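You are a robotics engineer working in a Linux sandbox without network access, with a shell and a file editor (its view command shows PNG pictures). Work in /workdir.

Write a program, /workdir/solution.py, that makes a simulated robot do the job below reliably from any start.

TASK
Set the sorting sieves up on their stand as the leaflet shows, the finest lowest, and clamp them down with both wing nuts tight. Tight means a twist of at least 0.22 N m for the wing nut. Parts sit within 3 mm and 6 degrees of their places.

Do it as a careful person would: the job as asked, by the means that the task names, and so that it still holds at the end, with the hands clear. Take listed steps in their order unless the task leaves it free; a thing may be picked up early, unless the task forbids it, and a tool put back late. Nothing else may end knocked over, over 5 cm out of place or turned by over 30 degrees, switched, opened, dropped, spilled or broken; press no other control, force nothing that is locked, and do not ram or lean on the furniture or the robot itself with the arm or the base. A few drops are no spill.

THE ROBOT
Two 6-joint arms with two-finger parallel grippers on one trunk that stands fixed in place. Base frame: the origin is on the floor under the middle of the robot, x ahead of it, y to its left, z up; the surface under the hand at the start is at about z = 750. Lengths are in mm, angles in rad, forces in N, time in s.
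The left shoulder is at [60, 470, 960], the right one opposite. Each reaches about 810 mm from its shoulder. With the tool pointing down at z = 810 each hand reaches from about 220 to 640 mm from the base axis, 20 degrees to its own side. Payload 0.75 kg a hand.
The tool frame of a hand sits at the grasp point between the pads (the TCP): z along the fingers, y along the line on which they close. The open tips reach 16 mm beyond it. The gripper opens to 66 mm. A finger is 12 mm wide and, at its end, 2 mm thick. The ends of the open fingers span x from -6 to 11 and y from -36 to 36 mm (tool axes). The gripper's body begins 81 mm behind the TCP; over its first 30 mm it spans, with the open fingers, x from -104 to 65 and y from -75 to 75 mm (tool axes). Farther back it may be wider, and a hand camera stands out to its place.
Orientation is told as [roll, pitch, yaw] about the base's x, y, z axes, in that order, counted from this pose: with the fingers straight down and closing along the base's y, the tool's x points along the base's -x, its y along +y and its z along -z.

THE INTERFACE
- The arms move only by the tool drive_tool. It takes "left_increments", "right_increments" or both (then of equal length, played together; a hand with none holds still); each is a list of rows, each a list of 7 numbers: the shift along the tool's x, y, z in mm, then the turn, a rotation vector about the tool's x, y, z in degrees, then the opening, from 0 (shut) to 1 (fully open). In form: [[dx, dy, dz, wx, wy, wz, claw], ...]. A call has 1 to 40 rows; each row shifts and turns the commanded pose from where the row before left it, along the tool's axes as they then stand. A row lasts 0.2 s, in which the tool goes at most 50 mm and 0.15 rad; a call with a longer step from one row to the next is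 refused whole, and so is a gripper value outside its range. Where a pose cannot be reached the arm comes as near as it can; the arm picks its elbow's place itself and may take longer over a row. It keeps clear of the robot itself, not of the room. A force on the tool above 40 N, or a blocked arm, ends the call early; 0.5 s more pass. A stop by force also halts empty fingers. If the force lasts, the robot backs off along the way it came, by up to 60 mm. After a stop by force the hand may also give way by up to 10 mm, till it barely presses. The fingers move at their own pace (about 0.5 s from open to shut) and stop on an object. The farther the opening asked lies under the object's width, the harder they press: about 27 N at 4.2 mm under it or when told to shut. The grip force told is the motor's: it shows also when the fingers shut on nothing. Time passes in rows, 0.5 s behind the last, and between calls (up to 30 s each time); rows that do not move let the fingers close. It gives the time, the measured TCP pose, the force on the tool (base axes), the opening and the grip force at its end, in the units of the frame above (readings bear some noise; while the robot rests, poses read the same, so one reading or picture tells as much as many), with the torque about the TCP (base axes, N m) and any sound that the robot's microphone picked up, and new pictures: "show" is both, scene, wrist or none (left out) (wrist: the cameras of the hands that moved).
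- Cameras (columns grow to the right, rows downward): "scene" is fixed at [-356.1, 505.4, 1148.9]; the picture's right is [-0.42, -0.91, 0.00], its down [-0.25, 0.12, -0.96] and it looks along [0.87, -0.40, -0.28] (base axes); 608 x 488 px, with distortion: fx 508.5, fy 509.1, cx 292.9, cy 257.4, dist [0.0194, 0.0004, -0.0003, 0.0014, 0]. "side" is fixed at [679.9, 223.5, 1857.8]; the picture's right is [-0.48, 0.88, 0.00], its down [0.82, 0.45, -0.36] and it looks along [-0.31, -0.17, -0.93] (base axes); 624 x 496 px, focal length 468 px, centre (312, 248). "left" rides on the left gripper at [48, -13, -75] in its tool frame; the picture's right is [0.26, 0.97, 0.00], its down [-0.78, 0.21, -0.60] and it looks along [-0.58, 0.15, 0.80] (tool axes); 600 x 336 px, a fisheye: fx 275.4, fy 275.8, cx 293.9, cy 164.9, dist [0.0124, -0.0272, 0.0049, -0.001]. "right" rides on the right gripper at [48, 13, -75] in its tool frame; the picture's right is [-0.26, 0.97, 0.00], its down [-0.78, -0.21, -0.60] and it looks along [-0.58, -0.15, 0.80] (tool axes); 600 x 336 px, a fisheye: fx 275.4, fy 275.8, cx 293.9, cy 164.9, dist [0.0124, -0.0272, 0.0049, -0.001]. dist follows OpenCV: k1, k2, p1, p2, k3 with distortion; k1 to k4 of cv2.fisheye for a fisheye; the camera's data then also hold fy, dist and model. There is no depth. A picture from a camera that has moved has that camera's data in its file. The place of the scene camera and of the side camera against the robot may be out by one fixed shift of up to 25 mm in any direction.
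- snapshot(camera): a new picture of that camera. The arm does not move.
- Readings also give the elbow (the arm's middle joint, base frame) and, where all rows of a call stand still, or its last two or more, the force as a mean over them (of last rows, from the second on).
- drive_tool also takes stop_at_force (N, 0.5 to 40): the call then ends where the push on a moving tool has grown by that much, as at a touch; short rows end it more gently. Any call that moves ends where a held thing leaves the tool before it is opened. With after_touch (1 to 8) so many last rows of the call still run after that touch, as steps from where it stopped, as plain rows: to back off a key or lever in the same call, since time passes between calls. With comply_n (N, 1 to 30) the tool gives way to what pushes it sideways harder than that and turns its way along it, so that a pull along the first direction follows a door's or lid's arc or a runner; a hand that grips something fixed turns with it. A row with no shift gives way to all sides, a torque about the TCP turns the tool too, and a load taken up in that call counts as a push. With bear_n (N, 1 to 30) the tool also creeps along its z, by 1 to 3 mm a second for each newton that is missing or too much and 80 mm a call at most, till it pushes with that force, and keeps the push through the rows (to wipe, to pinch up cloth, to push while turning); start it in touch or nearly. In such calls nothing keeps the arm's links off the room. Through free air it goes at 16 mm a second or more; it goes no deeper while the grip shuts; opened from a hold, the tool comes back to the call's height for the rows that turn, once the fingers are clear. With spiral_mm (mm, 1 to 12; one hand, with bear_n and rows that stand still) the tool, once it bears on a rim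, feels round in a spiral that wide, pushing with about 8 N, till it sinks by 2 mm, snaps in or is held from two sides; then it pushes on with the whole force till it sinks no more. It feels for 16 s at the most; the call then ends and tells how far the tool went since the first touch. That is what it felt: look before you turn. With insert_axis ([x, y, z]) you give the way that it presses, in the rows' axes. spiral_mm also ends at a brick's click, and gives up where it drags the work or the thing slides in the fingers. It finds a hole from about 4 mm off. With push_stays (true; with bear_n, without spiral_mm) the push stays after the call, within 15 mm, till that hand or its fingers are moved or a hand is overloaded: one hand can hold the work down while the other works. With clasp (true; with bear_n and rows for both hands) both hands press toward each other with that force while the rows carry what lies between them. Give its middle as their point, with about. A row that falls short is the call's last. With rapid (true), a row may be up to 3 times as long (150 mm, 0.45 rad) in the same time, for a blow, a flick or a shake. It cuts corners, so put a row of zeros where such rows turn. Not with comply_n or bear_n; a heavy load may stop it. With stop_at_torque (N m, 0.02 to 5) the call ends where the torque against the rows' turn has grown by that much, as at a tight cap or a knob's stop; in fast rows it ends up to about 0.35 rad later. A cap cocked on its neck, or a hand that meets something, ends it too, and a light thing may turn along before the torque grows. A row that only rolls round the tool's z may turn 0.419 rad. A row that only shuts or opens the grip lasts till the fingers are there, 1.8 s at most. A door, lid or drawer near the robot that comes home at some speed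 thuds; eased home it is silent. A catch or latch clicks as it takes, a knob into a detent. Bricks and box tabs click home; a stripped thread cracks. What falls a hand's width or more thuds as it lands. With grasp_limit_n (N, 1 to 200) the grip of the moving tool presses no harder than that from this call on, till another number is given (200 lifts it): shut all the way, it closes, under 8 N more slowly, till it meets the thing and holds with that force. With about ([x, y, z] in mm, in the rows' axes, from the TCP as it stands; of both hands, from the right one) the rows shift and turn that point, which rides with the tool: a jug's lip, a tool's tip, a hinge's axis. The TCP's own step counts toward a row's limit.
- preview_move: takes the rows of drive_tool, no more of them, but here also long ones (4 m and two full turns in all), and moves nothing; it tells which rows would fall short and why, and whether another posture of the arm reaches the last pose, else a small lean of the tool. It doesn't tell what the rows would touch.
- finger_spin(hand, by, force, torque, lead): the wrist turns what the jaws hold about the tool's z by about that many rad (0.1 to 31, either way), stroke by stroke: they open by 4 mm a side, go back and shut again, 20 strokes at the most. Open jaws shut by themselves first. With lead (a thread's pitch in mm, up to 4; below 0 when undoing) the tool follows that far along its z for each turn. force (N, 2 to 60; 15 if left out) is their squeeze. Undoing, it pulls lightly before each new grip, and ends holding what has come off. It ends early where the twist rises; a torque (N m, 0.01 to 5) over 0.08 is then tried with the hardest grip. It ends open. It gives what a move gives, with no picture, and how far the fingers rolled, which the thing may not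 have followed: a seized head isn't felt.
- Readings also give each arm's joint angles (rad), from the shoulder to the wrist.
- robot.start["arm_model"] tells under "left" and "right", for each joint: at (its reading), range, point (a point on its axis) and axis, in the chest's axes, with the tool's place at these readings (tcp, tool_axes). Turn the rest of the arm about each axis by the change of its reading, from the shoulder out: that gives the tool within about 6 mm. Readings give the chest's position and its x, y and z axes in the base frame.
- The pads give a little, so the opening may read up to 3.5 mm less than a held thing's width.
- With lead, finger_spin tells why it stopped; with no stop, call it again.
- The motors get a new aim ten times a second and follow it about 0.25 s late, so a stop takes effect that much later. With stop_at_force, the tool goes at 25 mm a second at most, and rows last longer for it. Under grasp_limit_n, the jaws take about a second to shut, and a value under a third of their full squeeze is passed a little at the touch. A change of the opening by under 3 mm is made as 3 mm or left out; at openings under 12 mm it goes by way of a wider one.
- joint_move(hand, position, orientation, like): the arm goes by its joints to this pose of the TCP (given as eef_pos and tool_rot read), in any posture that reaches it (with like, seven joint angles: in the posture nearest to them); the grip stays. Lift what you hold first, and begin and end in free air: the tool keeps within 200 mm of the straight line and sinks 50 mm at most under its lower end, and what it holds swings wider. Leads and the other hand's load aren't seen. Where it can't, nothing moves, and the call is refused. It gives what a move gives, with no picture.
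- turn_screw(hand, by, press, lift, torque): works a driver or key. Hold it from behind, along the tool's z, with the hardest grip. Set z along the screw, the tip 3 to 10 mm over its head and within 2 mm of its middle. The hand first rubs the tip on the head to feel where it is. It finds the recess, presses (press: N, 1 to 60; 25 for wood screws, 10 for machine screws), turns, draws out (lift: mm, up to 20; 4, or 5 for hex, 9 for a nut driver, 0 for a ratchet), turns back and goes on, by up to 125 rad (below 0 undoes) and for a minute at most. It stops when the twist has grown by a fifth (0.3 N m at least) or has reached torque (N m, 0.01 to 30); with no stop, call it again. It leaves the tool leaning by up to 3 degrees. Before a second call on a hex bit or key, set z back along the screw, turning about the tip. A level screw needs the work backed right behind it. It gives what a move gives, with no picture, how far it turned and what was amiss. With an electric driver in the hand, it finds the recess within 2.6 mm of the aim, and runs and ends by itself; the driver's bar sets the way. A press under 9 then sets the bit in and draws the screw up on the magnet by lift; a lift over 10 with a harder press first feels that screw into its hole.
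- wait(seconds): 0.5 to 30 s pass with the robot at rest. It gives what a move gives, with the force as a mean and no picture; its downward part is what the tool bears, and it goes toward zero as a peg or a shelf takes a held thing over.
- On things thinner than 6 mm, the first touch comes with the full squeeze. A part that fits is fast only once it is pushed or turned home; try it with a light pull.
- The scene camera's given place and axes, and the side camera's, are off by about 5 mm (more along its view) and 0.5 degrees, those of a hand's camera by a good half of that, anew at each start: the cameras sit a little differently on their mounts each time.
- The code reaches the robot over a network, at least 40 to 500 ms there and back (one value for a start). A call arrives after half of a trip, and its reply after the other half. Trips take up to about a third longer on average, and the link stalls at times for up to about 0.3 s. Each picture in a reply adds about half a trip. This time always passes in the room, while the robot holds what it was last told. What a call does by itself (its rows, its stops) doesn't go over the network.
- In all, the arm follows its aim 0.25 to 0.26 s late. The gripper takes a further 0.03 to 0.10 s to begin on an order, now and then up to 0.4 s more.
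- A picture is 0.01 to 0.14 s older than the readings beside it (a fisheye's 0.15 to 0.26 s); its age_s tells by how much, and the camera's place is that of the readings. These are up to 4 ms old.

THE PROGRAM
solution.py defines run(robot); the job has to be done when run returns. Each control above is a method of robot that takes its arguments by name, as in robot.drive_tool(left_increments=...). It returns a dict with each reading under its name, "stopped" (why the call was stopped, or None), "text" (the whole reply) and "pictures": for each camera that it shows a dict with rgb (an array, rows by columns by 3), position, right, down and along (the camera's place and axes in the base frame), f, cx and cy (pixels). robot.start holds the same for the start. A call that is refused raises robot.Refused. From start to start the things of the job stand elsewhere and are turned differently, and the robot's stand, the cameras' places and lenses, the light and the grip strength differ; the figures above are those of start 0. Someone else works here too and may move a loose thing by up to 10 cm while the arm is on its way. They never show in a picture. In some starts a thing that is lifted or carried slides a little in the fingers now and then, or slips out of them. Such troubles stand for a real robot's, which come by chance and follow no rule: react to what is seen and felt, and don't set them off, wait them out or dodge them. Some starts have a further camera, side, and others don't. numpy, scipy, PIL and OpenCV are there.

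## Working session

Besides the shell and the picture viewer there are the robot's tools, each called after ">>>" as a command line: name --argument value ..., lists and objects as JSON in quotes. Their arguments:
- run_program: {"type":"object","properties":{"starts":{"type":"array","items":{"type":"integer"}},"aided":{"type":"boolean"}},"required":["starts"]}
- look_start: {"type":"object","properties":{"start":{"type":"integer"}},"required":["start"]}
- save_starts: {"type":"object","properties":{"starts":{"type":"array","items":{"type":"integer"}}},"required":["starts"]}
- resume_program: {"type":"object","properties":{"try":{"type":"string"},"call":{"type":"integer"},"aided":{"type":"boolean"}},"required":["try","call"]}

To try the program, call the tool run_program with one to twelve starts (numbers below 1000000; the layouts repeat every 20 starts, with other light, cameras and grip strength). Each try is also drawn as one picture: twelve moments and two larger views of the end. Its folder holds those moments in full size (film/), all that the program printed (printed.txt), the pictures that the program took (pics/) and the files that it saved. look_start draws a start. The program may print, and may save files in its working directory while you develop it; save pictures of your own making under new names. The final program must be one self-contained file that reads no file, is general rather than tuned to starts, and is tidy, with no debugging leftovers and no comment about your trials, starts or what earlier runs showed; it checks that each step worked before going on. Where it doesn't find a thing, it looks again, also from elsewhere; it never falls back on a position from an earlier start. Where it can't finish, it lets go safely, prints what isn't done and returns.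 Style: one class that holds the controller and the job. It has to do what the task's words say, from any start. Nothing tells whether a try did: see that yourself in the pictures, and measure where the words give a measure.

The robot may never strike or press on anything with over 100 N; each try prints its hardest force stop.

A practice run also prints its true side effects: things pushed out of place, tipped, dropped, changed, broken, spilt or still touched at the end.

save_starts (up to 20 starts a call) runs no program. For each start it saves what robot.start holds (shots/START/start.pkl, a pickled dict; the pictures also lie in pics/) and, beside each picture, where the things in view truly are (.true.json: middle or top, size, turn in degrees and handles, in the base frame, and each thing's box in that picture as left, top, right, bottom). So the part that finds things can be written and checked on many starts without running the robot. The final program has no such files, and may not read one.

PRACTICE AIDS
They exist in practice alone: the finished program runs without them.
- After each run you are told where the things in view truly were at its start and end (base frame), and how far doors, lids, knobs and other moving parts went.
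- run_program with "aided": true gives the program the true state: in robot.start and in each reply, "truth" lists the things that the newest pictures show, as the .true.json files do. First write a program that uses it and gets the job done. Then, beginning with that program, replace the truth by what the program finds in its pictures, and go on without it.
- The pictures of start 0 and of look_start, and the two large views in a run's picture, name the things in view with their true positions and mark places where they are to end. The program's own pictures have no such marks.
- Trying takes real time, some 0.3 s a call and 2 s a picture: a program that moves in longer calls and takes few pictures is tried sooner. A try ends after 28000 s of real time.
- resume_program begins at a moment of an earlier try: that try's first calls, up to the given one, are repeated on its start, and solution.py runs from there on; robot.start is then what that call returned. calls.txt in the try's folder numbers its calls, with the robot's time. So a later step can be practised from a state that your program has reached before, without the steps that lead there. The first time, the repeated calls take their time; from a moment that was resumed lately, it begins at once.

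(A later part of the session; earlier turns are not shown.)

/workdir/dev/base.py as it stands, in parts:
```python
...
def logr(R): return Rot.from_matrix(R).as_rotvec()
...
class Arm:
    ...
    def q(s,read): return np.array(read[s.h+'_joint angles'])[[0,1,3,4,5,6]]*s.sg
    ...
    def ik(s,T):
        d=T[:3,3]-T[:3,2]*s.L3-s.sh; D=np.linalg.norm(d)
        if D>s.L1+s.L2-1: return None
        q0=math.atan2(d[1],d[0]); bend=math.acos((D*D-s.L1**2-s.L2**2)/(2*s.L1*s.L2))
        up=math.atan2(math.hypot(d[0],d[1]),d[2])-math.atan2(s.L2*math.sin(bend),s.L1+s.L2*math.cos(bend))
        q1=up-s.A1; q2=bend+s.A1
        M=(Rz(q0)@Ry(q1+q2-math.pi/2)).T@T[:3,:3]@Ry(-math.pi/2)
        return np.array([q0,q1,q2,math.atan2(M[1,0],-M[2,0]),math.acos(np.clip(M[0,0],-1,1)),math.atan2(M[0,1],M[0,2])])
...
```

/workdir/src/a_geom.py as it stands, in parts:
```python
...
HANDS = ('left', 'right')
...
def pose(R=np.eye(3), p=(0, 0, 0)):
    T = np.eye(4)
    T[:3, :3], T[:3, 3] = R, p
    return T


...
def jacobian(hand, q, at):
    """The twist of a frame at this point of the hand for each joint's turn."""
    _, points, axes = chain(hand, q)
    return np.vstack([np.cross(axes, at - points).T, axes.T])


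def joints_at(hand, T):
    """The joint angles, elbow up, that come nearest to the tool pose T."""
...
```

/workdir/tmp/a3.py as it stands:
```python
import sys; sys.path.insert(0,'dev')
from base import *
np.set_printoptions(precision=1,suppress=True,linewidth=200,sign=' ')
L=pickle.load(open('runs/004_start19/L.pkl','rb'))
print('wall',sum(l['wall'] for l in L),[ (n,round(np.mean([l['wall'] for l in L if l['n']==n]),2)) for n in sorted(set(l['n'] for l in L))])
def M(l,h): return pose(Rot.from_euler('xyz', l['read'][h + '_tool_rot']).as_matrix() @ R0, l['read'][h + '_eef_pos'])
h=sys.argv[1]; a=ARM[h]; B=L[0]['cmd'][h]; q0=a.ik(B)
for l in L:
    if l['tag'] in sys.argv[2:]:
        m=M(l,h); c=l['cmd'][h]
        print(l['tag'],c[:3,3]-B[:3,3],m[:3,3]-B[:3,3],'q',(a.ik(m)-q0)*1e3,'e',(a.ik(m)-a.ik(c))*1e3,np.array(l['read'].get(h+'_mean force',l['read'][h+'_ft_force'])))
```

```bash
cd /workdir && cat > tmp/a4.py <<'EOF'
exec(open('tmp/a3.py').read().split('for l in L:\n')[0])
for l in L:
    if l['tag'] in sys.argv[2:]:
        m=M(l,h); c=l['cmd'][h]
        print(l['tag'],c[:3,3]-B[:3,3],m[:3,3]-B[:3,3],logr(m[:3,:3]@B[:3,:3].T)*1e3,'q',(a.ik(m)-q0)*1e3,'jq',(a.q(l['read'])-q0)*1e3,l['read'][h+'_elbow'])
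EOF
python3 tmp/a4.py left back ramp2 | cut -c1-200;  python3 tmp/a3.py right press release stopf after up bear | cut -c1-40,41-200 | awk '{print}' | sed -e 's/q \[[^]]*\]//'
```

```text
wall 293.1671049594879 [(1, np.float64(0.88)), (2, np.float64(1.04)), (3, np.float64(1.26)), (5, np.float64(1.6)), (8, np.float64(1.83)), (9, np.float64(2.39)), (26, np.float64(5.23))]
ramp2 [ 0.  0.  0.] [-1.  -1.8 -2.9] [ 3.3  7.1  0.1] q [-3.4  7.8 -4.7 -0.6  4.3 -4. ] jq [-3.1  7.6 -5.3 -2.5  6.3 -1.7] [194.0, 352.8, 1208.8]
ramp2 [ 0.   0.   1.3] [-1.3 -1.5 -3. ] [ 4.7  9.9 -0.3] q [-3.   8.2 -5.8 -1.7  8.1 -3. ] jq [-3.1  7.6 -5.3 -2.5  8.3 -1.7] [194.0, 352.8, 1208.8]
ramp2 [ 0.   0.   2.6] [-1.5 -1.3 -3.1] [ 6.1 11.3 -0.3] q [-3.   8.4 -6.5 -1.5 10.5 -3.2] jq [-3.1  7.6 -5.3 -2.5 10.3 -1.7] [194.0, 352.8, 1208.8]
ramp2 [ 0.   0.   3.9] [-2.3 -0.9 -3.4] [  8.9  12.8   1.2] q [-4.2  7.3 -4.4  1.  12.4 -6.5] jq [-3.1  7.6 -5.3 -2.5 15.3 -1.7] [194.0, 352.8, 1208.8]
ramp2 [ 0.   0.   5.2] [-2.6 -0.6 -3.4] [ 9.  15.5 -0.7] q [-3.2  7.1 -4.6 -2.1 15.1 -2.9] jq [-3.1  7.6 -5.3 -2.5 17.3 -1.7] [192.8, 353.1, 1209.0]
ramp2 [ 0.   0.   6.5] [-3.1  0.2 -3.6] [11.9 18.3 -0.7] q [-2.7  6.4 -3.9 -2.  19.1 -2.6] jq [-3.1  7.6 -7.3 -2.5 20.3 -1.7] [192.8, 353.1, 1209.0]
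ramp2 [ 0.   0.   7.8] [-3.3  0.4 -3.4] [12.6 19.  -0.7] q [-2.7  5.8 -4.  -1.9 20.7 -2.6] jq [-3.1  7.6 -7.3 -2.5 24.3 -1.7] [192.8, 353.1, 1209.0]
ramp2 [ 0.   0.   9.1] [-3.6  0.7 -3.3] [14.  20.4 -0.7] q [-2.7  5.5 -4.3 -1.7 23.4 -2.8] jq [-3.1  5.6 -7.3 -2.5 26.3 -1.7] [192.8, 353.1, 1209.0]
ramp2 [  0.    0.   10.4] [-3.   0.  -0.8] [12.6 19.  -0.7] q [ -2.9   6.1 -13.2  -1.6  29.6  -3.3] jq [ -3.1   5.6 -13.3  -2.5  31.3  -1.7] [192.8, 353.1, 1209.0]
ramp2 [  0.    0.   11.7] [-3.3  0.4 -0.7] [14.  20.4 -0.7] q [ -2.7   5.5 -13.1  -1.5  32.1  -3.2] jq [ -3.1   5.6 -13.3  -2.5  34.3  -1.7] [192.8, 353.1, 1209.0]
ramp2 [  0.   0.  13.] [-3.6  1.1  0.2] [16.8 23.3 -0.7] q [ -2.1   4.9 -16.4  -1.3  39.9  -2.9] jq [ -3.1   5.6 -17.3  -2.5  40.3  -1.7] [192.8, 353.1, 1209.0]
ramp2 [  0.    0.   14.3] [-3.7  1.   1.2] [16.8 23.3 -0.7] q [ -2.4   4.3 -18.8  -1.1  43.   -3.4] jq [ -3.1   4.6 -19.3  -2.5  43.3  -1.7] [192.9, 353.0, 1210.0]
ramp2 [  0.    0.   15.6] [-3.   0.3  4.1] [14.  20.4 -0.7] q [ -2.5   3.9 -26.8  -1.3  47.4  -3.6] jq [ -3.1   4.6 -27.3  -2.5  48.3  -1.7] [192.9, 353.0, 1210.0]
ramp2 [  0.    0.   14.3] [-3.   0.3  4.5] [14.  20.4 -0.7] q [ -2.5   3.7 -27.8  -1.2  48.6  -3.6] jq [ -1.1   4.6 -27.3  -2.5  48.3  -1.7] [192.9, 353.0, 1210.0]
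ramp2 [  0.   0.  13.] [-2.4  0.1  4.8] [11.1 17.6 -0.7] q [ -1.8   3.2 -26.9  -1.9  44.3  -2.7] jq [ -1.1   4.6 -27.3  -2.5  47.3  -1.7] [193.0, 353.8, 1210.0]
ramp2 [  0.    0.   11.7] [-1.4 -0.9  5.7] [ 7.6 12.7 -0.3] q [ -2.3   4.1 -29.7  -1.   40.1  -3.6] jq [ -1.1   2.6 -27.3  -2.5  38.3  -1.7] [193.0, 353.8, 1210.0]
ramp2 [  0.    0.   10.4] [-1.2 -1.1  5.9] [ 4.7  9.9 -0.3] q [ -2.2   2.5 -26.8  -1.4  34.8  -3.3] jq [ -1.1   2.6 -27.3  -2.5  36.3  -1.7] [193.0, 353.8, 1210.0]
ramp2 [ 0.   0.   9.1] [-0.9 -1.2  6. ] [ 3.3  8.5  0.7] q [ -2.1   2.3 -26.2  -1.2  32.4  -4.2] jq [ -1.1   2.6 -27.3  -2.5  34.3  -1.7] [193.0, 353.8, 1210.0]
ramp2 [ 0.   0.   7.8] [-1.3 -0.5  3.7] [ 3.3  8.5  0.7] q [ -1.6   0.7 -16.   -1.7  23.7  -3.1] jq [ -1.1   2.6 -19.3  -2.5  27.3  -1.7] [193.0, 353.8, 1210.0]
ramp2 [ 0.   0.   6.5] [-1.4 -0.5  2.8] [ 4.7  9.9 -0.3] q [ -1.6   2.2 -15.8  -2.   24.2  -2. ] jq [ -1.1   2.6 -15.3  -2.5  26.3  -1.7] [193.0, 353.8, 1210.0]
ramp2 [ 0.   0.   5.2] [-0.9 -0.9  3.1] [ 2.6  7.8 -0.3] q [ -1.4   2.5 -16.5  -2.3  21.5  -1.7] jq [ -1.1   2.6 -15.3  -2.5  20.3  -1.7] [193.0, 353.8, 1210.0]
ramp2 [ 0.   0.   3.9] [-0.8 -0.8  2.9] [ 1.2  6.3 -0.3] q [ -1.1   1.4 -13.6  -2.7  17.7  -1.1] jq [ -1.1   2.6 -15.3  -2.5  20.3  -1.7] [193.0, 353.8, 1210.0]
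ramp2 [ 0.   0.   2.6] [-0.5 -0.9  2.4] [-0.2  4.9 -0.3] q [ -0.8   1.5 -11.5  -3.1  13.5  -0.5] jq [ -1.1   2.6 -12.3  -2.5  15.3  -1.7] [193.0, 353.8, 1210.0]
ramp2 [ 0.   0.   1.3] [-0.3 -1.2  2. ] [-0.9  4.2 -0.3] q [ -1.    2.4 -11.3  -3.2  11.4  -0.6] jq [ -1.1   2.6 -10.3  -2.5  10.3  -1.7] [193.0, 353.8, 1210.0]
ramp2 [ 0.  0.  0.] [-0.4 -1.1  1.1] [-2.3  2.8 -0.3] q [-0.9  1.2 -5.8 -3.5  5.1 -0.2] jq [-1.1  2.6 -7.3 -2.5  6.3 -1.7] [193.0, 353.8, 1210.0]
ramp2 [ 0.   0.  -1.3] [-0.2 -1.1  0.8] [-1.7  2.2  3.1] q [-1.6  1.8 -5.7 -0.5  4.2 -5.3] jq [-1.1  2.6 -5.3 -2.5  3.3 -1.7] [193.0, 353.8, 1210.0]
ramp2 [ 0.   0.  -2.6] [-0.8 -0.8 -1.9] [-1.6  3.5  1.7] q [-1.3  1.8  3.2 -2.4 -3.5 -2.8] jq [-1.1  2.6  3.7 -2.5 -3.7 -1.7] [193.0, 353.8, 1210.0]
ramp2 [ 0.   0.  -3.9] [-0.4 -1.  -2. ] [-3.1  0.7  2.1] q [-1.5  1.6  4.7 -1.5 -7.9 -3.4] jq [-1.1  2.6  3.7 -2.5 -7.7 -1.7] [193.0, 353.8, 1210.0]
ramp2 [ 0.   0.  -5.2] [ 0.1 -0.8 -2.1] [-4.5 -0.7  2.1] q [ -0.4   1.3   6.   -2.2 -10.9  -1.9] jq [-1.1  2.6  5.7 -2.5 -8.7 -1.7] [193.0, 353.8, 1210.0]
ramp2 [ 0.   0.  -6.5] [-0.8 -0.5 -4. ] [-3.1  0.7  2.1] q [ -1.2   0.6  13.1  -1.8 -15.2  -2.8] jq [ -1.1   2.6  10.7  -2.5 -12.7  -1.7] [193.0, 353.8, 1210.0]
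ramp2 [ 0.   0.  -7.8] [-0.3 -0.9 -3.8] [-5.9 -0.7  1.7] q [ -0.7   1.   12.6  -3.6 -18.1  -1.2] jq [ -1.1   2.6  10.7  -2.5 -15.7  -1.7] [193.0, 353.8, 1210.0]
ramp2 [ 0.   0.  -9.1] [-0.7 -0.3 -5.6] [-5.2 -0.   1.7] q [ -0.3   0.3  19.5  -3.8 -23.3  -0.5] jq [ -1.1   2.6  15.7  -2.5 -21.7  -1.7] [193.0, 353.8, 1210.0]
ramp2 [  0.    0.  -10.4] [-0.5 -0.4 -5.7] [-5.2 -1.4  2.1] q [ -0.6   0.5  19.8  -2.6 -24.9  -1.5] jq [ -1.1   2.6  17.7  -2.5 -22.7  -1.7] [193.0, 353.8, 1210.0]
ramp2 [  0.    0.  -11.7] [ 0.1 -0.7 -6.6] [-6.  -3.4  2.5] q [ -0.6   2.2  20.8  -1.6 -29.6  -2. ] jq [ -1.1   2.6  20.7  -2.5 -28.7  -0.7] [193.0, 353.8, 1210.0]
ramp2 [  0.   0. -13.] [ 0.3 -0.8 -6.6] [-7.4 -4.9  2.5] q [ -0.4   1.8  22.   -1.9 -32.4  -1.6] jq [ -1.1   2.6  20.7  -2.5 -31.7  -0.7] [193.0, 353.8, 1210.0]
ramp2 [  0.    0.  -14.3] [ 0.5 -1.  -7. ] [-8.8 -6.3  2.5] q [ -0.4   1.9  23.7  -2.2 -36.2  -1.4] jq [ -1.1   2.6  22.7  -2.5 -35.7  -0.7] [193.0, 353.8, 1210.0]
ramp2 [  0.    0.  -15.6] [-0.2 -0.5 -9.9] [-6.  -3.4  2.5] q [ -0.7   3.2  30.4  -1.8 -40.2  -1.6] jq [ -1.1   2.6  31.7  -2.5 -40.7  -0.7] [193.0, 353.8, 1210.0]
ramp2 [  0.    0.  -14.3] [ -0.1  -0.5 -10. ] [-6.  -3.4  2.5] q [ -0.5   3.5  30.2  -1.9 -40.3  -1.5] jq [ -1.1   2.6  31.7  -2.5 -41.7  -0.7] [193.0, 353.8, 1210.0]
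ramp2 [  0.   0. -13.] [ -0.7   0.1 -10.4] [-5.2 -0.   1.7] q [  0.4   2.7  32.1  -4.6 -38.1   1. ] jq [ -1.1   2.6  31.7  -2.5 -36.7  -0.7] [193.0, 353.8, 1210.0]
ramp2 [  0.    0.  -11.7] [ -0.8   0.2 -10.5] [-5.2 -0.   1.7] q [  0.4   2.2  33.1  -4.6 -38.7   1. ] jq [ -1.1   2.6  31.7  -2.5 -36.7  -0.7] [193.0, 353.8, 1210.0]
ramp2 [  0.    0.  -10.4] [ -2.    0.8 -11.2] [ 0.4  4.3  2.1] q [ -0.9   2.2  33.6  -2.  -32.3  -1.7] jq [ -1.1   2.6  31.7  -2.5 -29.7  -0.7] [193.0, 353.8, 1210.0]
ramp2 [ 0.   0.  -9.1] [ -2.5   1.2 -11.3] [ 1.9  7.   1.7] q [ -0.6   1.8  33.7  -3.1 -29.   -0.9] jq [ -1.1   2.6  29.7  -2.5 -24.7  -0.7] [193.0, 353.8, 1210.0]
ramp2 [ 0.   0.  -7.8] [ -2.4   1.3 -11.2] [ 4.   7.8  2.1] q [ -0.8   2.8  31.1  -1.5 -25.5  -2. ] jq [ -1.1   2.6  29.7  -2.5 -22.7  -0.7] [193.0, 353.8, 1210.0]
ramp2 [ 0.   0.  -6.5] [-1.8  0.8 -9.1] [ 1.9  7.   1.7] q [ -0.3   3.   24.3  -3.  -20.7  -0.8] jq [ -1.1   2.6  22.7  -2.5 -17.7  -0.7] [193.0, 353.8, 1210.0]
ramp2 [ 0.   0.  -5.2] [-2.1  1.1 -9.1] [ 4.   7.8  2.1] q [ -0.7   2.6  24.3  -1.4 -18.5  -2.2] jq [ -1.1   2.6  22.7  -2.5 -15.7  -0.7] [193.0, 353.8, 1210.0]
ramp2 [ 0.   0.  -3.9] [-2.2  1.2 -9.1] [ 5.4  9.2  2.1] q [ -0.7   3.3  22.7  -1.2 -15.5  -2.4] jq [ -1.1   2.6  22.7  -2.5 -14.7  -0.7] [193.0, 353.8, 1210.0]
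ramp2 [ 0.   0.  -2.6] [-2.4  1.3 -8.4] [  6.8  10.7   2.1] q [ -0.9   3.2  19.8  -0.8 -10.6  -2.8] jq [-1.1  2.6 19.7 -2.5 -8.7 -0.7] [193.0, 353.8, 1210.0]
ramp2 [ 0.   0.  -1.3] [-2.7  1.6 -7.7] [  6.9  13.4   1.3] q [-0.1  2.5 18.  -3.4 -6.  -0.6] jq [-1.1  2.6 17.7 -2.5 -3.7 -0.7] [193.0, 353.8, 1210.0]
ramp2 [ 0.  0.  0.] [-2.8  1.7 -6.6] [  8.3  14.8   1.3] q [-0.1  2.5 13.8 -3.1  0.3 -1. ] jq [-1.1  2.6 12.7 -2.5  1.3 -0.7] [193.0, 353.8, 1210.0]
back [ 0.  0.  0.] [ 0.5 -1.   2.4] [-2.3  2.8 -3.3] q [  1.1   2.8 -12.6  -5.9  10.6   5.4] jq [  0.9   2.6 -12.3  -3.5  10.3   5.3] [193.1, 354.0, 1209.9]
back [ 0.  0.  0.] [-1.  -1.  -1.6] [-1.6  3.5 -3.3] q [-1.1  1.6  2.4 -5.1 -2.4  3.5] jq [-1.1  2.6 -0.3 -2.5  1.3  3.3] [193.2, 354.0, 1210.0]
back [ 0.  0.  0.] [-0.8  0.3 -1.4] [ 1.2  6.3 -3.3] q [ 1.2  1.4  1.  -5.8  3.4  5.9] jq [ 0.9  2.6 -0.3 -5.5  3.3  6.3] [193.1, 353.9, 1210.0]
back [ 0.  0.  0.] [ 1.1  2.  -1.9] [ 0.4  4.3 -2.9] q [ 6.2  1.6  2.9 -7.4 -0.6 11.4] jq [ 5.9  2.6  1.7 -7.5 -0.7 10.3] [192.9, 355.0, 1210.0]
back [ 0.  0.  0.] [ 2.9  1.2  3.6] [-5.2 -0.  -3.3] q [  8.    1.  -12.7  -9.8   8.8  13.8] jq [  7.9   0.6 -13.3  -7.5  10.3  12.3] [193.9, 355.0, 1209.9]
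back [ 0.  0.  0.] [ 0.1  0.2 -0.1] [ 0.4  2.9 -2.4] q [ 1.5  1.4 -2.5 -3.7  3.7  4.9] jq [ 1.9  0.6 -1.3 -3.5  3.3  6.3] [193.1, 354.0, 1210.0]
back [ 0.  0.  0.] [-0.2  0.7 -1.1] [-0.2  4.9 -3.3] q [ 2.7  0.7  1.7 -6.7  1.5  7.8] jq [ 1.9  0.6 -0.3 -5.5  1.3  8.3] [192.8, 353.9, 1210.0]
back [ 0.  0.  0.] [-0.3  0.3  0.1] [-0.3  2.2 -2.4] q [ 1.2 -0.6  0.3 -3.7  1.9  4.6] jq [ 1.9  0.6 -1.3 -3.5  5.3  6.3] [193.1, 354.0, 1209.9]
back [ 0.  0.  0.] [ 0.5 -0.4  2.6] [-3.1  0.7 -2.9] q [ 1.7 -0.  -8.3 -5.2  7.   5.6] jq [ 1.9  0.6 -8.3 -5.5  8.3  6.3] [193.0, 355.2, 1209.9]
back [ 0.  0.  0.] [ 0.7 -1.7  4.4] [-4.6 -2.  -3.5] q [ -0.3   0.8 -14.7  -3.7   9.5   3.7] jq [ -1.1   0.6 -13.3  -3.5   8.3   3.3] [192.1, 353.9, 1210.0]
back [ 0.  0.  0.] [ 0.7  1.   0.8] [-1.6  3.5 -3.3] q [ 4.5  0.1 -3.2 -7.7  5.   9.8] jq [ 3.9  0.6 -5.3 -5.5  6.3  8.3] [192.9, 354.8, 1209.9]
back [ 0.  0.  0.] [-1.  -0.5  0.2] [ 1.1  3.6 -2.4] q [-1.1  0.5 -2.4 -2.3  5.4  1.6] jq [-1.1  0.6 -1.3 -2.5  6.3  3.3] [192.0, 354.1, 1210.0]
back [ 0.  0.  0.] [-1.   0.5 -1.4] [ 1.9  5.7 -2.9] q [ 0.8  0.3  2.7 -4.4  2.6  4.7] jq [ 1.9  0.6  3.7 -5.5  1.3  6.3] [193.0, 354.9, 1210.1]
back [ 0.  0.  0.] [-0.3  0.1  0.4] [-1.   1.5 -2.4] q [ 0.9 -0.9  0.1 -3.6  1.5  4.2] jq [ 0.9 -1.4 -0.3 -3.5  1.3  5.3] [191.9, 353.9, 1209.9]
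back [ 0.  0.  0.] [ 0.2 -0.2  2.5] [-1.7  2.2 -2.9] q [ 1.5 -0.1 -8.4 -4.9  9.2  5.3] jq [ 1.9 -1.4 -7.3 -5.5  8.3  6.3] [193.1, 355.1, 1210.1]
back [ 0.  0.  0.] [ 0.9  0.   2.9] [-2.5  0.1 -2.4] q [ 2.4 -0.1 -9.1 -4.4  7.9  5.8] jq [ 1.9 -1.4 -8.3 -3.5  6.3  6.3] [193.1, 355.1, 1210.0]
back [ 0.  0.  0.] [-0.5 -0.3  1.9] [-2.3  2.8 -3.3] q [ 0.8 -1.3 -4.4 -5.9  6.5  5.3] jq [ 0.9 -1.4 -5.3 -5.5  8.3  5.3] [192.0, 355.1, 1209.9]
back [ 0.  0.  0.] [ 0.4  0.3  3. ] [-1.   1.5 -2.4] q [ 2.2 -1.  -8.6 -4.  10.2  5.4] jq [ 1.9 -1.4 -8.3 -3.5 10.3  6.3] [193.0, 355.0, 1209.9]
back [ 0.  0.  0.] [-0.6  0.7  0. ] [-0.2  4.9 -3.3] q [ 2.2 -1.   0.7 -6.4  4.1  7. ] jq [ 1.9 -1.4 -0.3 -5.5  5.3  8.3] [192.0, 355.1, 1210.2]
back [ 0.  0.  0.] [ 0.8 -0.1  1.4] [-3.9 -1.3 -2.5] q [ 2.2 -0.5 -2.9 -4.6  0.   5.9] jq [ 1.9 -1.4 -3.3 -3.5  1.3  6.3] [192.1, 355.0, 1210.0]
wall 293.1671049594879 [(1, np.float64(0.88)), (2, np.float64(1.04)), (3, np.float64(1.26)), (5, np.float64(1.6)), (8, np.float64(1.83)), (9, np.float64(2.39)), (26, np.float64(5.23))]
press [-130. -200.  -90.] [-125.9 -193.9  -86.1]  e [ 13.4  -8.  -12.5  13.2   4.6  -1.6] [ 0.9  1.9  3.5]
press [-130. -200.  -93.] [-125.2 -194.7  -89.7]  e [  9.   -5.  -13.2  13.6   2.4  -4.4] [ 0.8  2.1  3.5]
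press [-130. -200.  -96.] [-125.9 -194.8  -93.2]  e [  9.6  -5.1 -10.3  13.9  -0.4  -4.2] [ 1.   1.4  3.5]
press [-130. -200.  -99.] [-125.4 -195.1  -95.8]  e [  7.6  -6.  -11.8  14.3   2.   -6.6] [ 0.7  1.6  3.5]
press [-130. -200. -102.] [-126.  -194.9  -98.5]  e [  9.3  -7.7 -11.5  14.4   5.4  -5. ] [ 1.1  1.4  3.4]
press [-130. -200. -105.] [-125.8 -195.1 -101.7]  e [  8.2  -6.9 -11.7  14.8   4.8  -4.5] [ 0.7  1.   3.6]
press [-130. -200. -108.] [-125.1 -194.6 -104.9]  e [  9.3  -4.5 -14.3  15.1   5.   -3.8] [ 0.8  1.8  3.6]
press [-130. -200. -111.] [-125.5 -194.9 -107.3]  e [  8.6  -9.2 -11.4  15.6   4.8  -5.1] [ 1.2  1.2  3.4]
press [-130. -200. -114.] [-125.4 -194.9 -110.4]  e [  8.5  -8.9 -11.5  16.    4.6  -5.7] [ 1.1  1.6  3.7]
press [-130. -200. -117.] [-125.8 -195.2 -113.5]  e [  7.8  -8.9 -11.1  16.4   6.2  -6.8] [ 1.4  1.3  3.4]
press [-130. -200. -120.] [-125.3 -194.8 -116. ]  e [  8.7 -10.9 -11.8  16.9   6.9  -6.4] [ 1.4  1.4  3.3]
press [-130. -200. -123.] [-125.7 -195.  -119.2]  e [  8.5 -10.4 -11.4  17.3   8.1  -7.1] [ 0.5  1.3  3.5]
press [-130. -200. -126.] [-125.3 -194.8 -121.4]  e [  8.7 -14.  -11.6  17.8   9.9  -7.4] [ 0.9  1.4  3.4]
press [-130. -200. -129.] [-125.3 -195.  -125.7]  e [  7.9  -8.1 -12.3  18.5   6.6 -11. ] [ 1.1  1.3  3.4]
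press [-130. -200. -132.] [-125.2 -194.9 -128.4]  e [  8.2  -9.5 -12.7  19.    8.4 -11.3] [ 1.   1.7  3.5]
press [-130. -200. -135.] [-125.3 -195.1 -131.9]  e [  7.6  -7.2 -13.3  19.5   8.7 -10.5] [ 0.6  0.6  3.5]
press [-130. -200. -138.] [-125.1 -194.9 -133.7]  e [  8.1 -13.  -12.7  20.1  11.9 -10.6] [  0.4   0.5  10.1]
press [-130. -200. -141.] [-124.9 -195.  -133.9]  e [  7.3 -26.  -11.9  20.5  22.1 -11.7] [-3.6 -0.8 26.9]
release [-130. -200. -141.] [-124.9 -195.  -133.9]  e [  7.3 -26.  -11.9  20.5  22.1 -11.7] [-3.8 -0.6 28.3]
release [-130. -200. -138.] [-125.  -195.  -133.7]  e [  5.7 -13.5 -11.6  26.1   9.4 -18.6] [-1.5  0.9 13.4]
release [-130. -200. -135.] [-126.5 -195.5 -133.8]  e [  5.9   0.  -10.7  25.2   2.  -17.6] [ 1.6  1.6 -2.3]
release [-130. -200. -132.] [-127.9 -196.1 -131.6]  e [  5.5   3.1  -9.6  23.9   3.7 -16.6] [ 3.   1.7 -5.8]
release [-130. -200. -129.] [-127.8 -196.2 -128.7]  e [  4.9   4.2 -10.5  23.1   4.6 -16.2] [ 3.   1.4 -5.4]
release [-130. -200. -126.] [-128.3 -195.9 -125.8]  e [  6.9   4.1  -9.1  22.4   3.3 -13.5] [ 3.   1.  -5.6]
release [-130. -200. -123.] [-128.4 -196.4 -122.9]  e [  4.9   4.2  -8.2  21.8   2.3 -14.8] [ 3.   1.3 -5.4]
release [-130. -200. -120.] [-129.3 -196.4 -120.4]  e [  6.3   6.4  -7.9  20.9   3.8 -12.5] [ 1.4  0.4 -5.4]
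release [-130. -200. -117.] [-129.4 -196.4 -117.6]  e [  6.4   7.1  -7.4  20.3   2.6 -11.7] [ 1.7  0.2 -5.5]
release [-130. -200. -114.] [-129.7 -196.7 -114. ]  e [  4.7   3.9  -6.3  21.9   4.8 -16.7] [ 2.   0.5 -5. ]
release [-130. -200. -111.] [-130.3 -196.7 -111.6]  e [  5.6   5.3  -4.   21.4   1.1 -15.3] [ 2.1  0.5 -5.1]
release [-130. -200. -108.] [-131.2 -197.2 -108.2]  e [  3.9   2.7  -2.7  22.6   5.4 -17.9] [ 0.5 -0.8 -5.6]
release [-130. -200. -105.] [-131.4 -197.3 -105.9]  e [  3.8   5.2  -1.6  22.2   1.8 -17.5] [-0.3  0.3 -5.1]
release [-130. -200. -102.] [-131.7 -197.3 -102.5]  e [  4.2   2.8  -0.8  21.6   3.3 -16.4] [-0.1  0.6 -5.1]
release [-130. -200.  -99.] [-132.3 -197.7 -100.1]  e [  4.3   4.6   0.7  19.1   2.1 -14. ] [-0.7 -0.1 -5.6]
release [-130. -200.  -96.] [-132.7 -197.8  -97.5]  e [  4.5   6.1   1.1  18.6   2.2 -13.2] [-1.3  0.2 -5.6]
release [-130. -200.  -93.] [-132.3 -197.6  -93.8]  e [  4.7   3.3   0.5  18.2   3.5 -12.5] [-1.2 -0.1 -5.3]
stopf [-130. -200. -180.] [-124.9 -195.5 -133.8]  e [   3.4 -206.9    1.5   26.2  189.7  -21. ] [-2.6  0.7  5.7]
after [-130. -200. -180.] [-124.9 -195.5 -133.8]  e [   3.4 -206.9    1.5   26.2  189.7  -21. ] [-1.4  0.6  4.6]
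after [-130. -200. -180.] [-124.9 -195.5 -133.8]  e [   3.4 -206.9    1.5   26.2  189.7  -21. ] [-0.8  0.5  4.1]
after [-130. -200. -180.] [-124.9 -195.5 -133.8]  e [   3.4 -206.9    1.5   26.2  189.7  -21. ] [-1.1  0.6  3.8]
up [-130. -200. -177.] [-125.7 -195.8 -132.8]  e [   3.4 -196.8   -1.6   25.1  188.7  -19.8] [ 3.1  0.7 -6.5]
up [-130. -200. -174.] [-126.1 -196.1 -128.9]  e [   2.7 -200.7   -2.2   24.1  193.2  -19.4] [ 2.8  0.7 -4.8]
up [-130. -200. -171.] [-126.4 -195.9 -126.5]  e [   4.  -197.3   -4.1   23.3  192.7  -17.3] [ 2.5  2.1 -4.3]
up [-130. -200. -168.] [-126.7 -196.  -123.6]  e [   2.2 -196.4   -5.1   27.6  193.   -24.9] [ 1.7  1.5 -5. ]
up [-130. -200. -165.] [-126.9 -196.1 -121.3]  e [   2.1 -192.8   -6.3   27.   190.5  -24.4] [ 1.3  1.7 -4.9]
up [-130. -200. -162.] [-127.1 -196.3 -117.5]  e [   1.5 -195.7   -7.7   26.1  194.9  -23.9] [ 1.5 -0.4 -5.3]
up [-130. -200. -159.] [-127.8 -196.6 -115.7]  e [   2.3 -189.4   -9.5   22.9  194.3  -20.2] [ 1.8  0.6 -5. ]
up [-130. -200. -156.] [-128.3 -196.8 -112.6]  e [   2.1 -189.8   -9.7   22.3  194.9  -19.7] [ 0.9  0.7 -6.3]
up [-130. -200. -153.] [-128.8 -196.8 -108.9]  e [   2.8 -192.6  -10.4   21.6  198.4  -18.2] [-0.4  1.4 -5.9]
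up [-130. -200. -150.] [-128.9 -197.  -106.8]  e [   2.1 -187.9  -11.5   21.2  194.8  -18.4] [-0.4  0.9 -5.3]
up [-130. -200. -147.] [-129.7 -197.3 -104. ]  e [   2.  -187.3  -11.2   20.6  194.9  -17.9] [ 0.1  0.7 -6. ]
up [-130. -200. -144.] [-129.8 -197.3 -100.9]  e [   1.3 -185.7  -14.3   21.9  198.4  -19.6] [-0.3  0.6 -5.9]
bear [-130. -200. -144.] [-123.5 -195.8 -127.4]  e [  0.1 -67.1 -14.4  24.8  62.9 -22.7] [-1.2  0.4  2.4]
after [-130. -200. -144.] [-123.6 -195.8 -127.5]  e [  0.3 -66.9 -14.   24.9  62.3 -22.6] [-0.2  0.5  3.5]
after [-130. -200. -144.] [-123.6 -195.8 -127.5]  e [  0.3 -66.9 -14.   24.9  62.3 -22.6] [-0.1  0.6  3.4]
after [-130. -200. -144.] [-123.7 -195.9 -127.5]  e [ -0.  -67.1 -13.6  24.9  62.  -22.9] [-0.7  0.7  3.1]
up [-130. -200. -141.] [-125.2 -195.8 -127.6]  e [  2.7 -52.8 -14.4  23.8  56.5 -19.1] [ 3.5  1.8 -4.5]
up [-130. -200. -138.] [-125.5 -196.4 -124.6]  e [  0.6 -53.1 -13.4  23.1  55.9 -20.5] [ 3.5  0.9 -6. ]
up [-130. -200. -135.] [-125.9 -196.5 -121.7]  e [  0.7 -53.  -12.5  22.5  54.8 -19.7] [ 2.9  2.1 -5.6]
up [-130. -200. -132.] [-125.8 -196.2 -118.2]  e [  1.8 -55.  -12.6  21.9  54.9 -18. ] [ 4.6  1.4 -5. ]
up [-130. -200. -129.] [-126.7 -196.7 -115.9]  e [ -0.7 -51.9 -12.2  25.7  55.5 -23.7] [ 2.4  1.3 -5.1]
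up [-130. -200. -126.] [-127.4 -196.8 -113.1]  e [  0.8 -51.1 -11.7  22.6  56.2 -21.3] [ 1.2  1.3 -5.2]
up [-130. -200. -123.] [-127.7 -197.1 -110.2]  e [ -0.  -50.1 -12.3  21.8  57.8 -20.2] [ 1.4  1.6 -5.4]
up [-130. -200. -120.] [-128.6 -197.2 -107.1]  e [  0.8 -52.   -9.8  21.2  57.2 -18.8] [ 0.5  0.4 -5.2]
up [-130. -200. -117.] [-129.  -197.4 -104.5]  e [  0.6 -49.4 -10.8  20.5  58.6 -19.2] [-0.1 -0.9 -5.3]
up [-130. -200. -114.] [-129.5 -197.5 -101.6]  e [  0.9 -49.7  -9.5  20.   57.6 -18.3] [-1.   0.5 -5.4]
up [-130. -200. -111.] [-129.9 -197.6  -98.6]  e [  1.1 -50.2  -8.7  19.6  57.2 -17.7] [-0.8  0.6 -5.5]
up [-130. -200. -108.] [-130.3 -197.9  -95.5]  e [  0.4 -50.2  -9.   18.9  59.6 -17.6] [-1.2 -0.2 -5.2]
```

```bash
cd /workdir && cat > tmp/a5.py <<'EOF'
import sys,pickle; sys.path.insert(0,'dev')
exec(open('src/a_geom.py').read())
np.set_printoptions(precision=2,suppress=True,linewidth=200,sign=' ')
def M(r,h): return pose(Rotation.from_euler('xyz', r[h + '_tool_rot']).as_matrix() @ np.diag([-1.,1,-1]), r[h + '_eef_pos'])
def get(r,c,h):
    m=M(r,h); q=joints_at(h,m); J=jacobian(h,q,m[:3,3]); F=np.r_[np.array(r.get(h+'_mean force',r[h+'_ft_force']))/1000,r[h+'_moment']]
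    return q,(q-joints_at(h,c))*1e3,J.T@F
L=pickle.load(open('runs/004_start19/L.pkl','rb'))
for h in HANDS:
    q,e,t=map(np.array,zip(*[get(l['read'],l['cmd'][h],h) for l in L if l['tag'][:4] in('ramp','tiny','back','away')]))
    print(h)
    for j in range(6):
        p=np.polyfit(e[:,j],t[:,j],1); print(j,'kp',round(p[0]*1e3,1),'zero at',round(-p[1]/p[0],1),'res',np.std(t[:,j]-np.polyval(p,e[:,j])).round(3),'e',np.percentile(e[:,j],[2,15,85,98]),'t',np.percentile(t[:,j],[2,15,85,98]))
for r in ('003_start8','003_start19','003_start13'):
    log=pickle.load(open(f'runs/{r}/log.pkl','rb'))
    for h in HANDS:
        q,e,t=map(np.array,zip(*[get(l['read'],l['cmd'][h],h) for l in log if l['cam']==h and l['tag']=='cal']))
        print(r,h,'start F',log[0]['read'][h+'_ft_force'],'e mean',e.mean(0),'sd',e.std(0),'t mean',t.mean(0),t.std(0))
        for j,kp in ((1,265),(2,227)):
            z=e[:,j]-t[:,j]/kp*1e3; print('   ',j,np.polyfit(e[:,j],t[:,j],1)*[1e3,1],z.mean().round(1),z.std().round(1))
EOF
python3 tmp/a5.py
```

```text
left
0 kp 65.8 zero at 0.5 res 0.269 e [-5.4  -3.11  4.82  7.17] t [-0.65 -0.42  0.36  0.67]
1 kp 0.8 zero at -411.9 res 1.04 e [-13.28  -6.13  10.42  16.28] t [-1.47 -0.85  1.55  2.39]
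2 kp 214.5 zero at 5.1 res 1.167 e [-9.05 -5.46 14.5  19.71] t [-3.06 -2.4   2.56  3.18]
3 kp -30.2 zero at -2.9 res 0.095 e [-6.96 -5.05 -0.34  0.74] t [-0.21 -0.13  0.12  0.23]
4 kp -201.7 zero at 0.4 res 1.129 e [-5.6  -2.01  5.17  8.58] t [-2.26 -1.57  1.45  2.04]
5 kp 9.9 zero at 1.3 res 0.029 e [-7.26 -5.22  6.03  9.23] t [-0.1  -0.07  0.06  0.1 ]
right
0 kp 46.0 zero at 1.3 res 0.218 e [-5.21 -2.73  6.51  8.24] t [-0.59 -0.34  0.26  0.58]
1 kp 22.6 zero at -4.1 res 0.815 e [-7.6  -6.04 16.11 19.22] t [-1.38 -0.65  1.    2.01]
2 kp 246.4 zero at -4.6 res 0.957 e [-17.57 -12.21   4.57   9.37] t [-3.01 -2.65  2.81  3.22]
3 kp -38.4 zero at -2.4 res 0.161 e [-4.52 -3.84 -1.91 -1.08] t [-0.3  -0.18  0.17  0.33]
4 kp -167.4 zero at 4.9 res 1.109 e [-1.36  1.47  8.67 11.3 ] t [-1.93 -1.74  1.61  1.83]
5 kp 16.3 zero at 1.2 res 0.037 e [-5.38 -3.75  7.04  8.61] t [-0.13 -0.09  0.1   0.14]
003_start8 left start F [-0.1, -0.8, 0.1] e mean [ 0.08 -7.   -6.95 -5.17  4.18  3.29] sd [ 4.96  6.55  7.53  4.72  4.97  6.84] t mean [-0.   -1.3  -1.19  0.08 -0.24  0.01] [ 0.4   0.77  1.2   0.21  0.9   0.05]
    1 [52.07 -0.94] -2.1 5.9
    2 [-22.67  -1.35] -1.7 9.8
003_start8 right start F [0.3, -0.3, 1.0] e mean [ 0.97 -2.25 -5.43 -8.17  3.38  2.55] sd [ 3.91  8.13  7.2   4.53  5.41  6.17] t mean [ 0.01 -1.11 -1.26 -0.12 -0.4  -0.04] [ 0.28  0.76  0.78  0.19  0.66  0.06]
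    1 [64.66 -0.96] 1.9 6.5
    2 [38.66 -1.05] 0.1 6.8
003_start19 left start F [-0.1, 0.0, -0.7] e mean [ 1.3  -6.71 -8.85 -1.32  6.58  1.63] sd [ 3.63  5.72  7.09  5.44  4.3   6.99] t mean [ 0.03 -0.98 -0.88  0.16 -0.1   0.03] [ 0.2   0.73  1.31  0.15  0.82  0.08]
    1 [37.94 -0.73] -3.0 5.6
    2 [85.9  -0.12] -4.9 6.7
003_start19 right start F [-0.4, 0.2, 0.1] e mean [ 2.09 -4.42 -5.04 -4.77  4.    2.21] sd [ 3.96  4.27  6.25  3.91  4.16  5.99] t mean [ 0.08 -0.88 -0.77 -0.09 -0.02 -0.02] [ 0.25  0.84  1.48  0.18  0.9   0.08]
    1 [54.05 -0.64] -1.1 4.6
    2 [76.58 -0.38] -1.7 7.4
003_start13 left start F [0.1, 0.0, 0.1] e mean [ -0.55 -12.28   1.05  -1.82  -0.03   1.84] sd [ 2.82  7.09  7.47  3.19  4.86  5.24] t mean [-0.2  -0.97 -0.9   0.11 -0.18  0.03] [ 0.24  0.98  1.86  0.17  1.2   0.07]
    1 [32.06 -0.57] -8.6 7.2
    2 [210.24  -1.12] 5.0 4.5
003_start13 right start F [0.2, 0.7, -0.8] e mean [  0.22   3.13  -5.37 -15.38   4.32   7.53] sd [ 4.43  3.78  4.32  8.45  3.54  7.75] t mean [ 0.06 -0.88 -1.   -0.15 -0.08 -0.01] [ 0.21  0.48  1.1   0.26  0.54  0.09]
    1 [25.55 -0.96] 6.5 3.9
    2 [138.53  -0.25] -1.0 4.4
```

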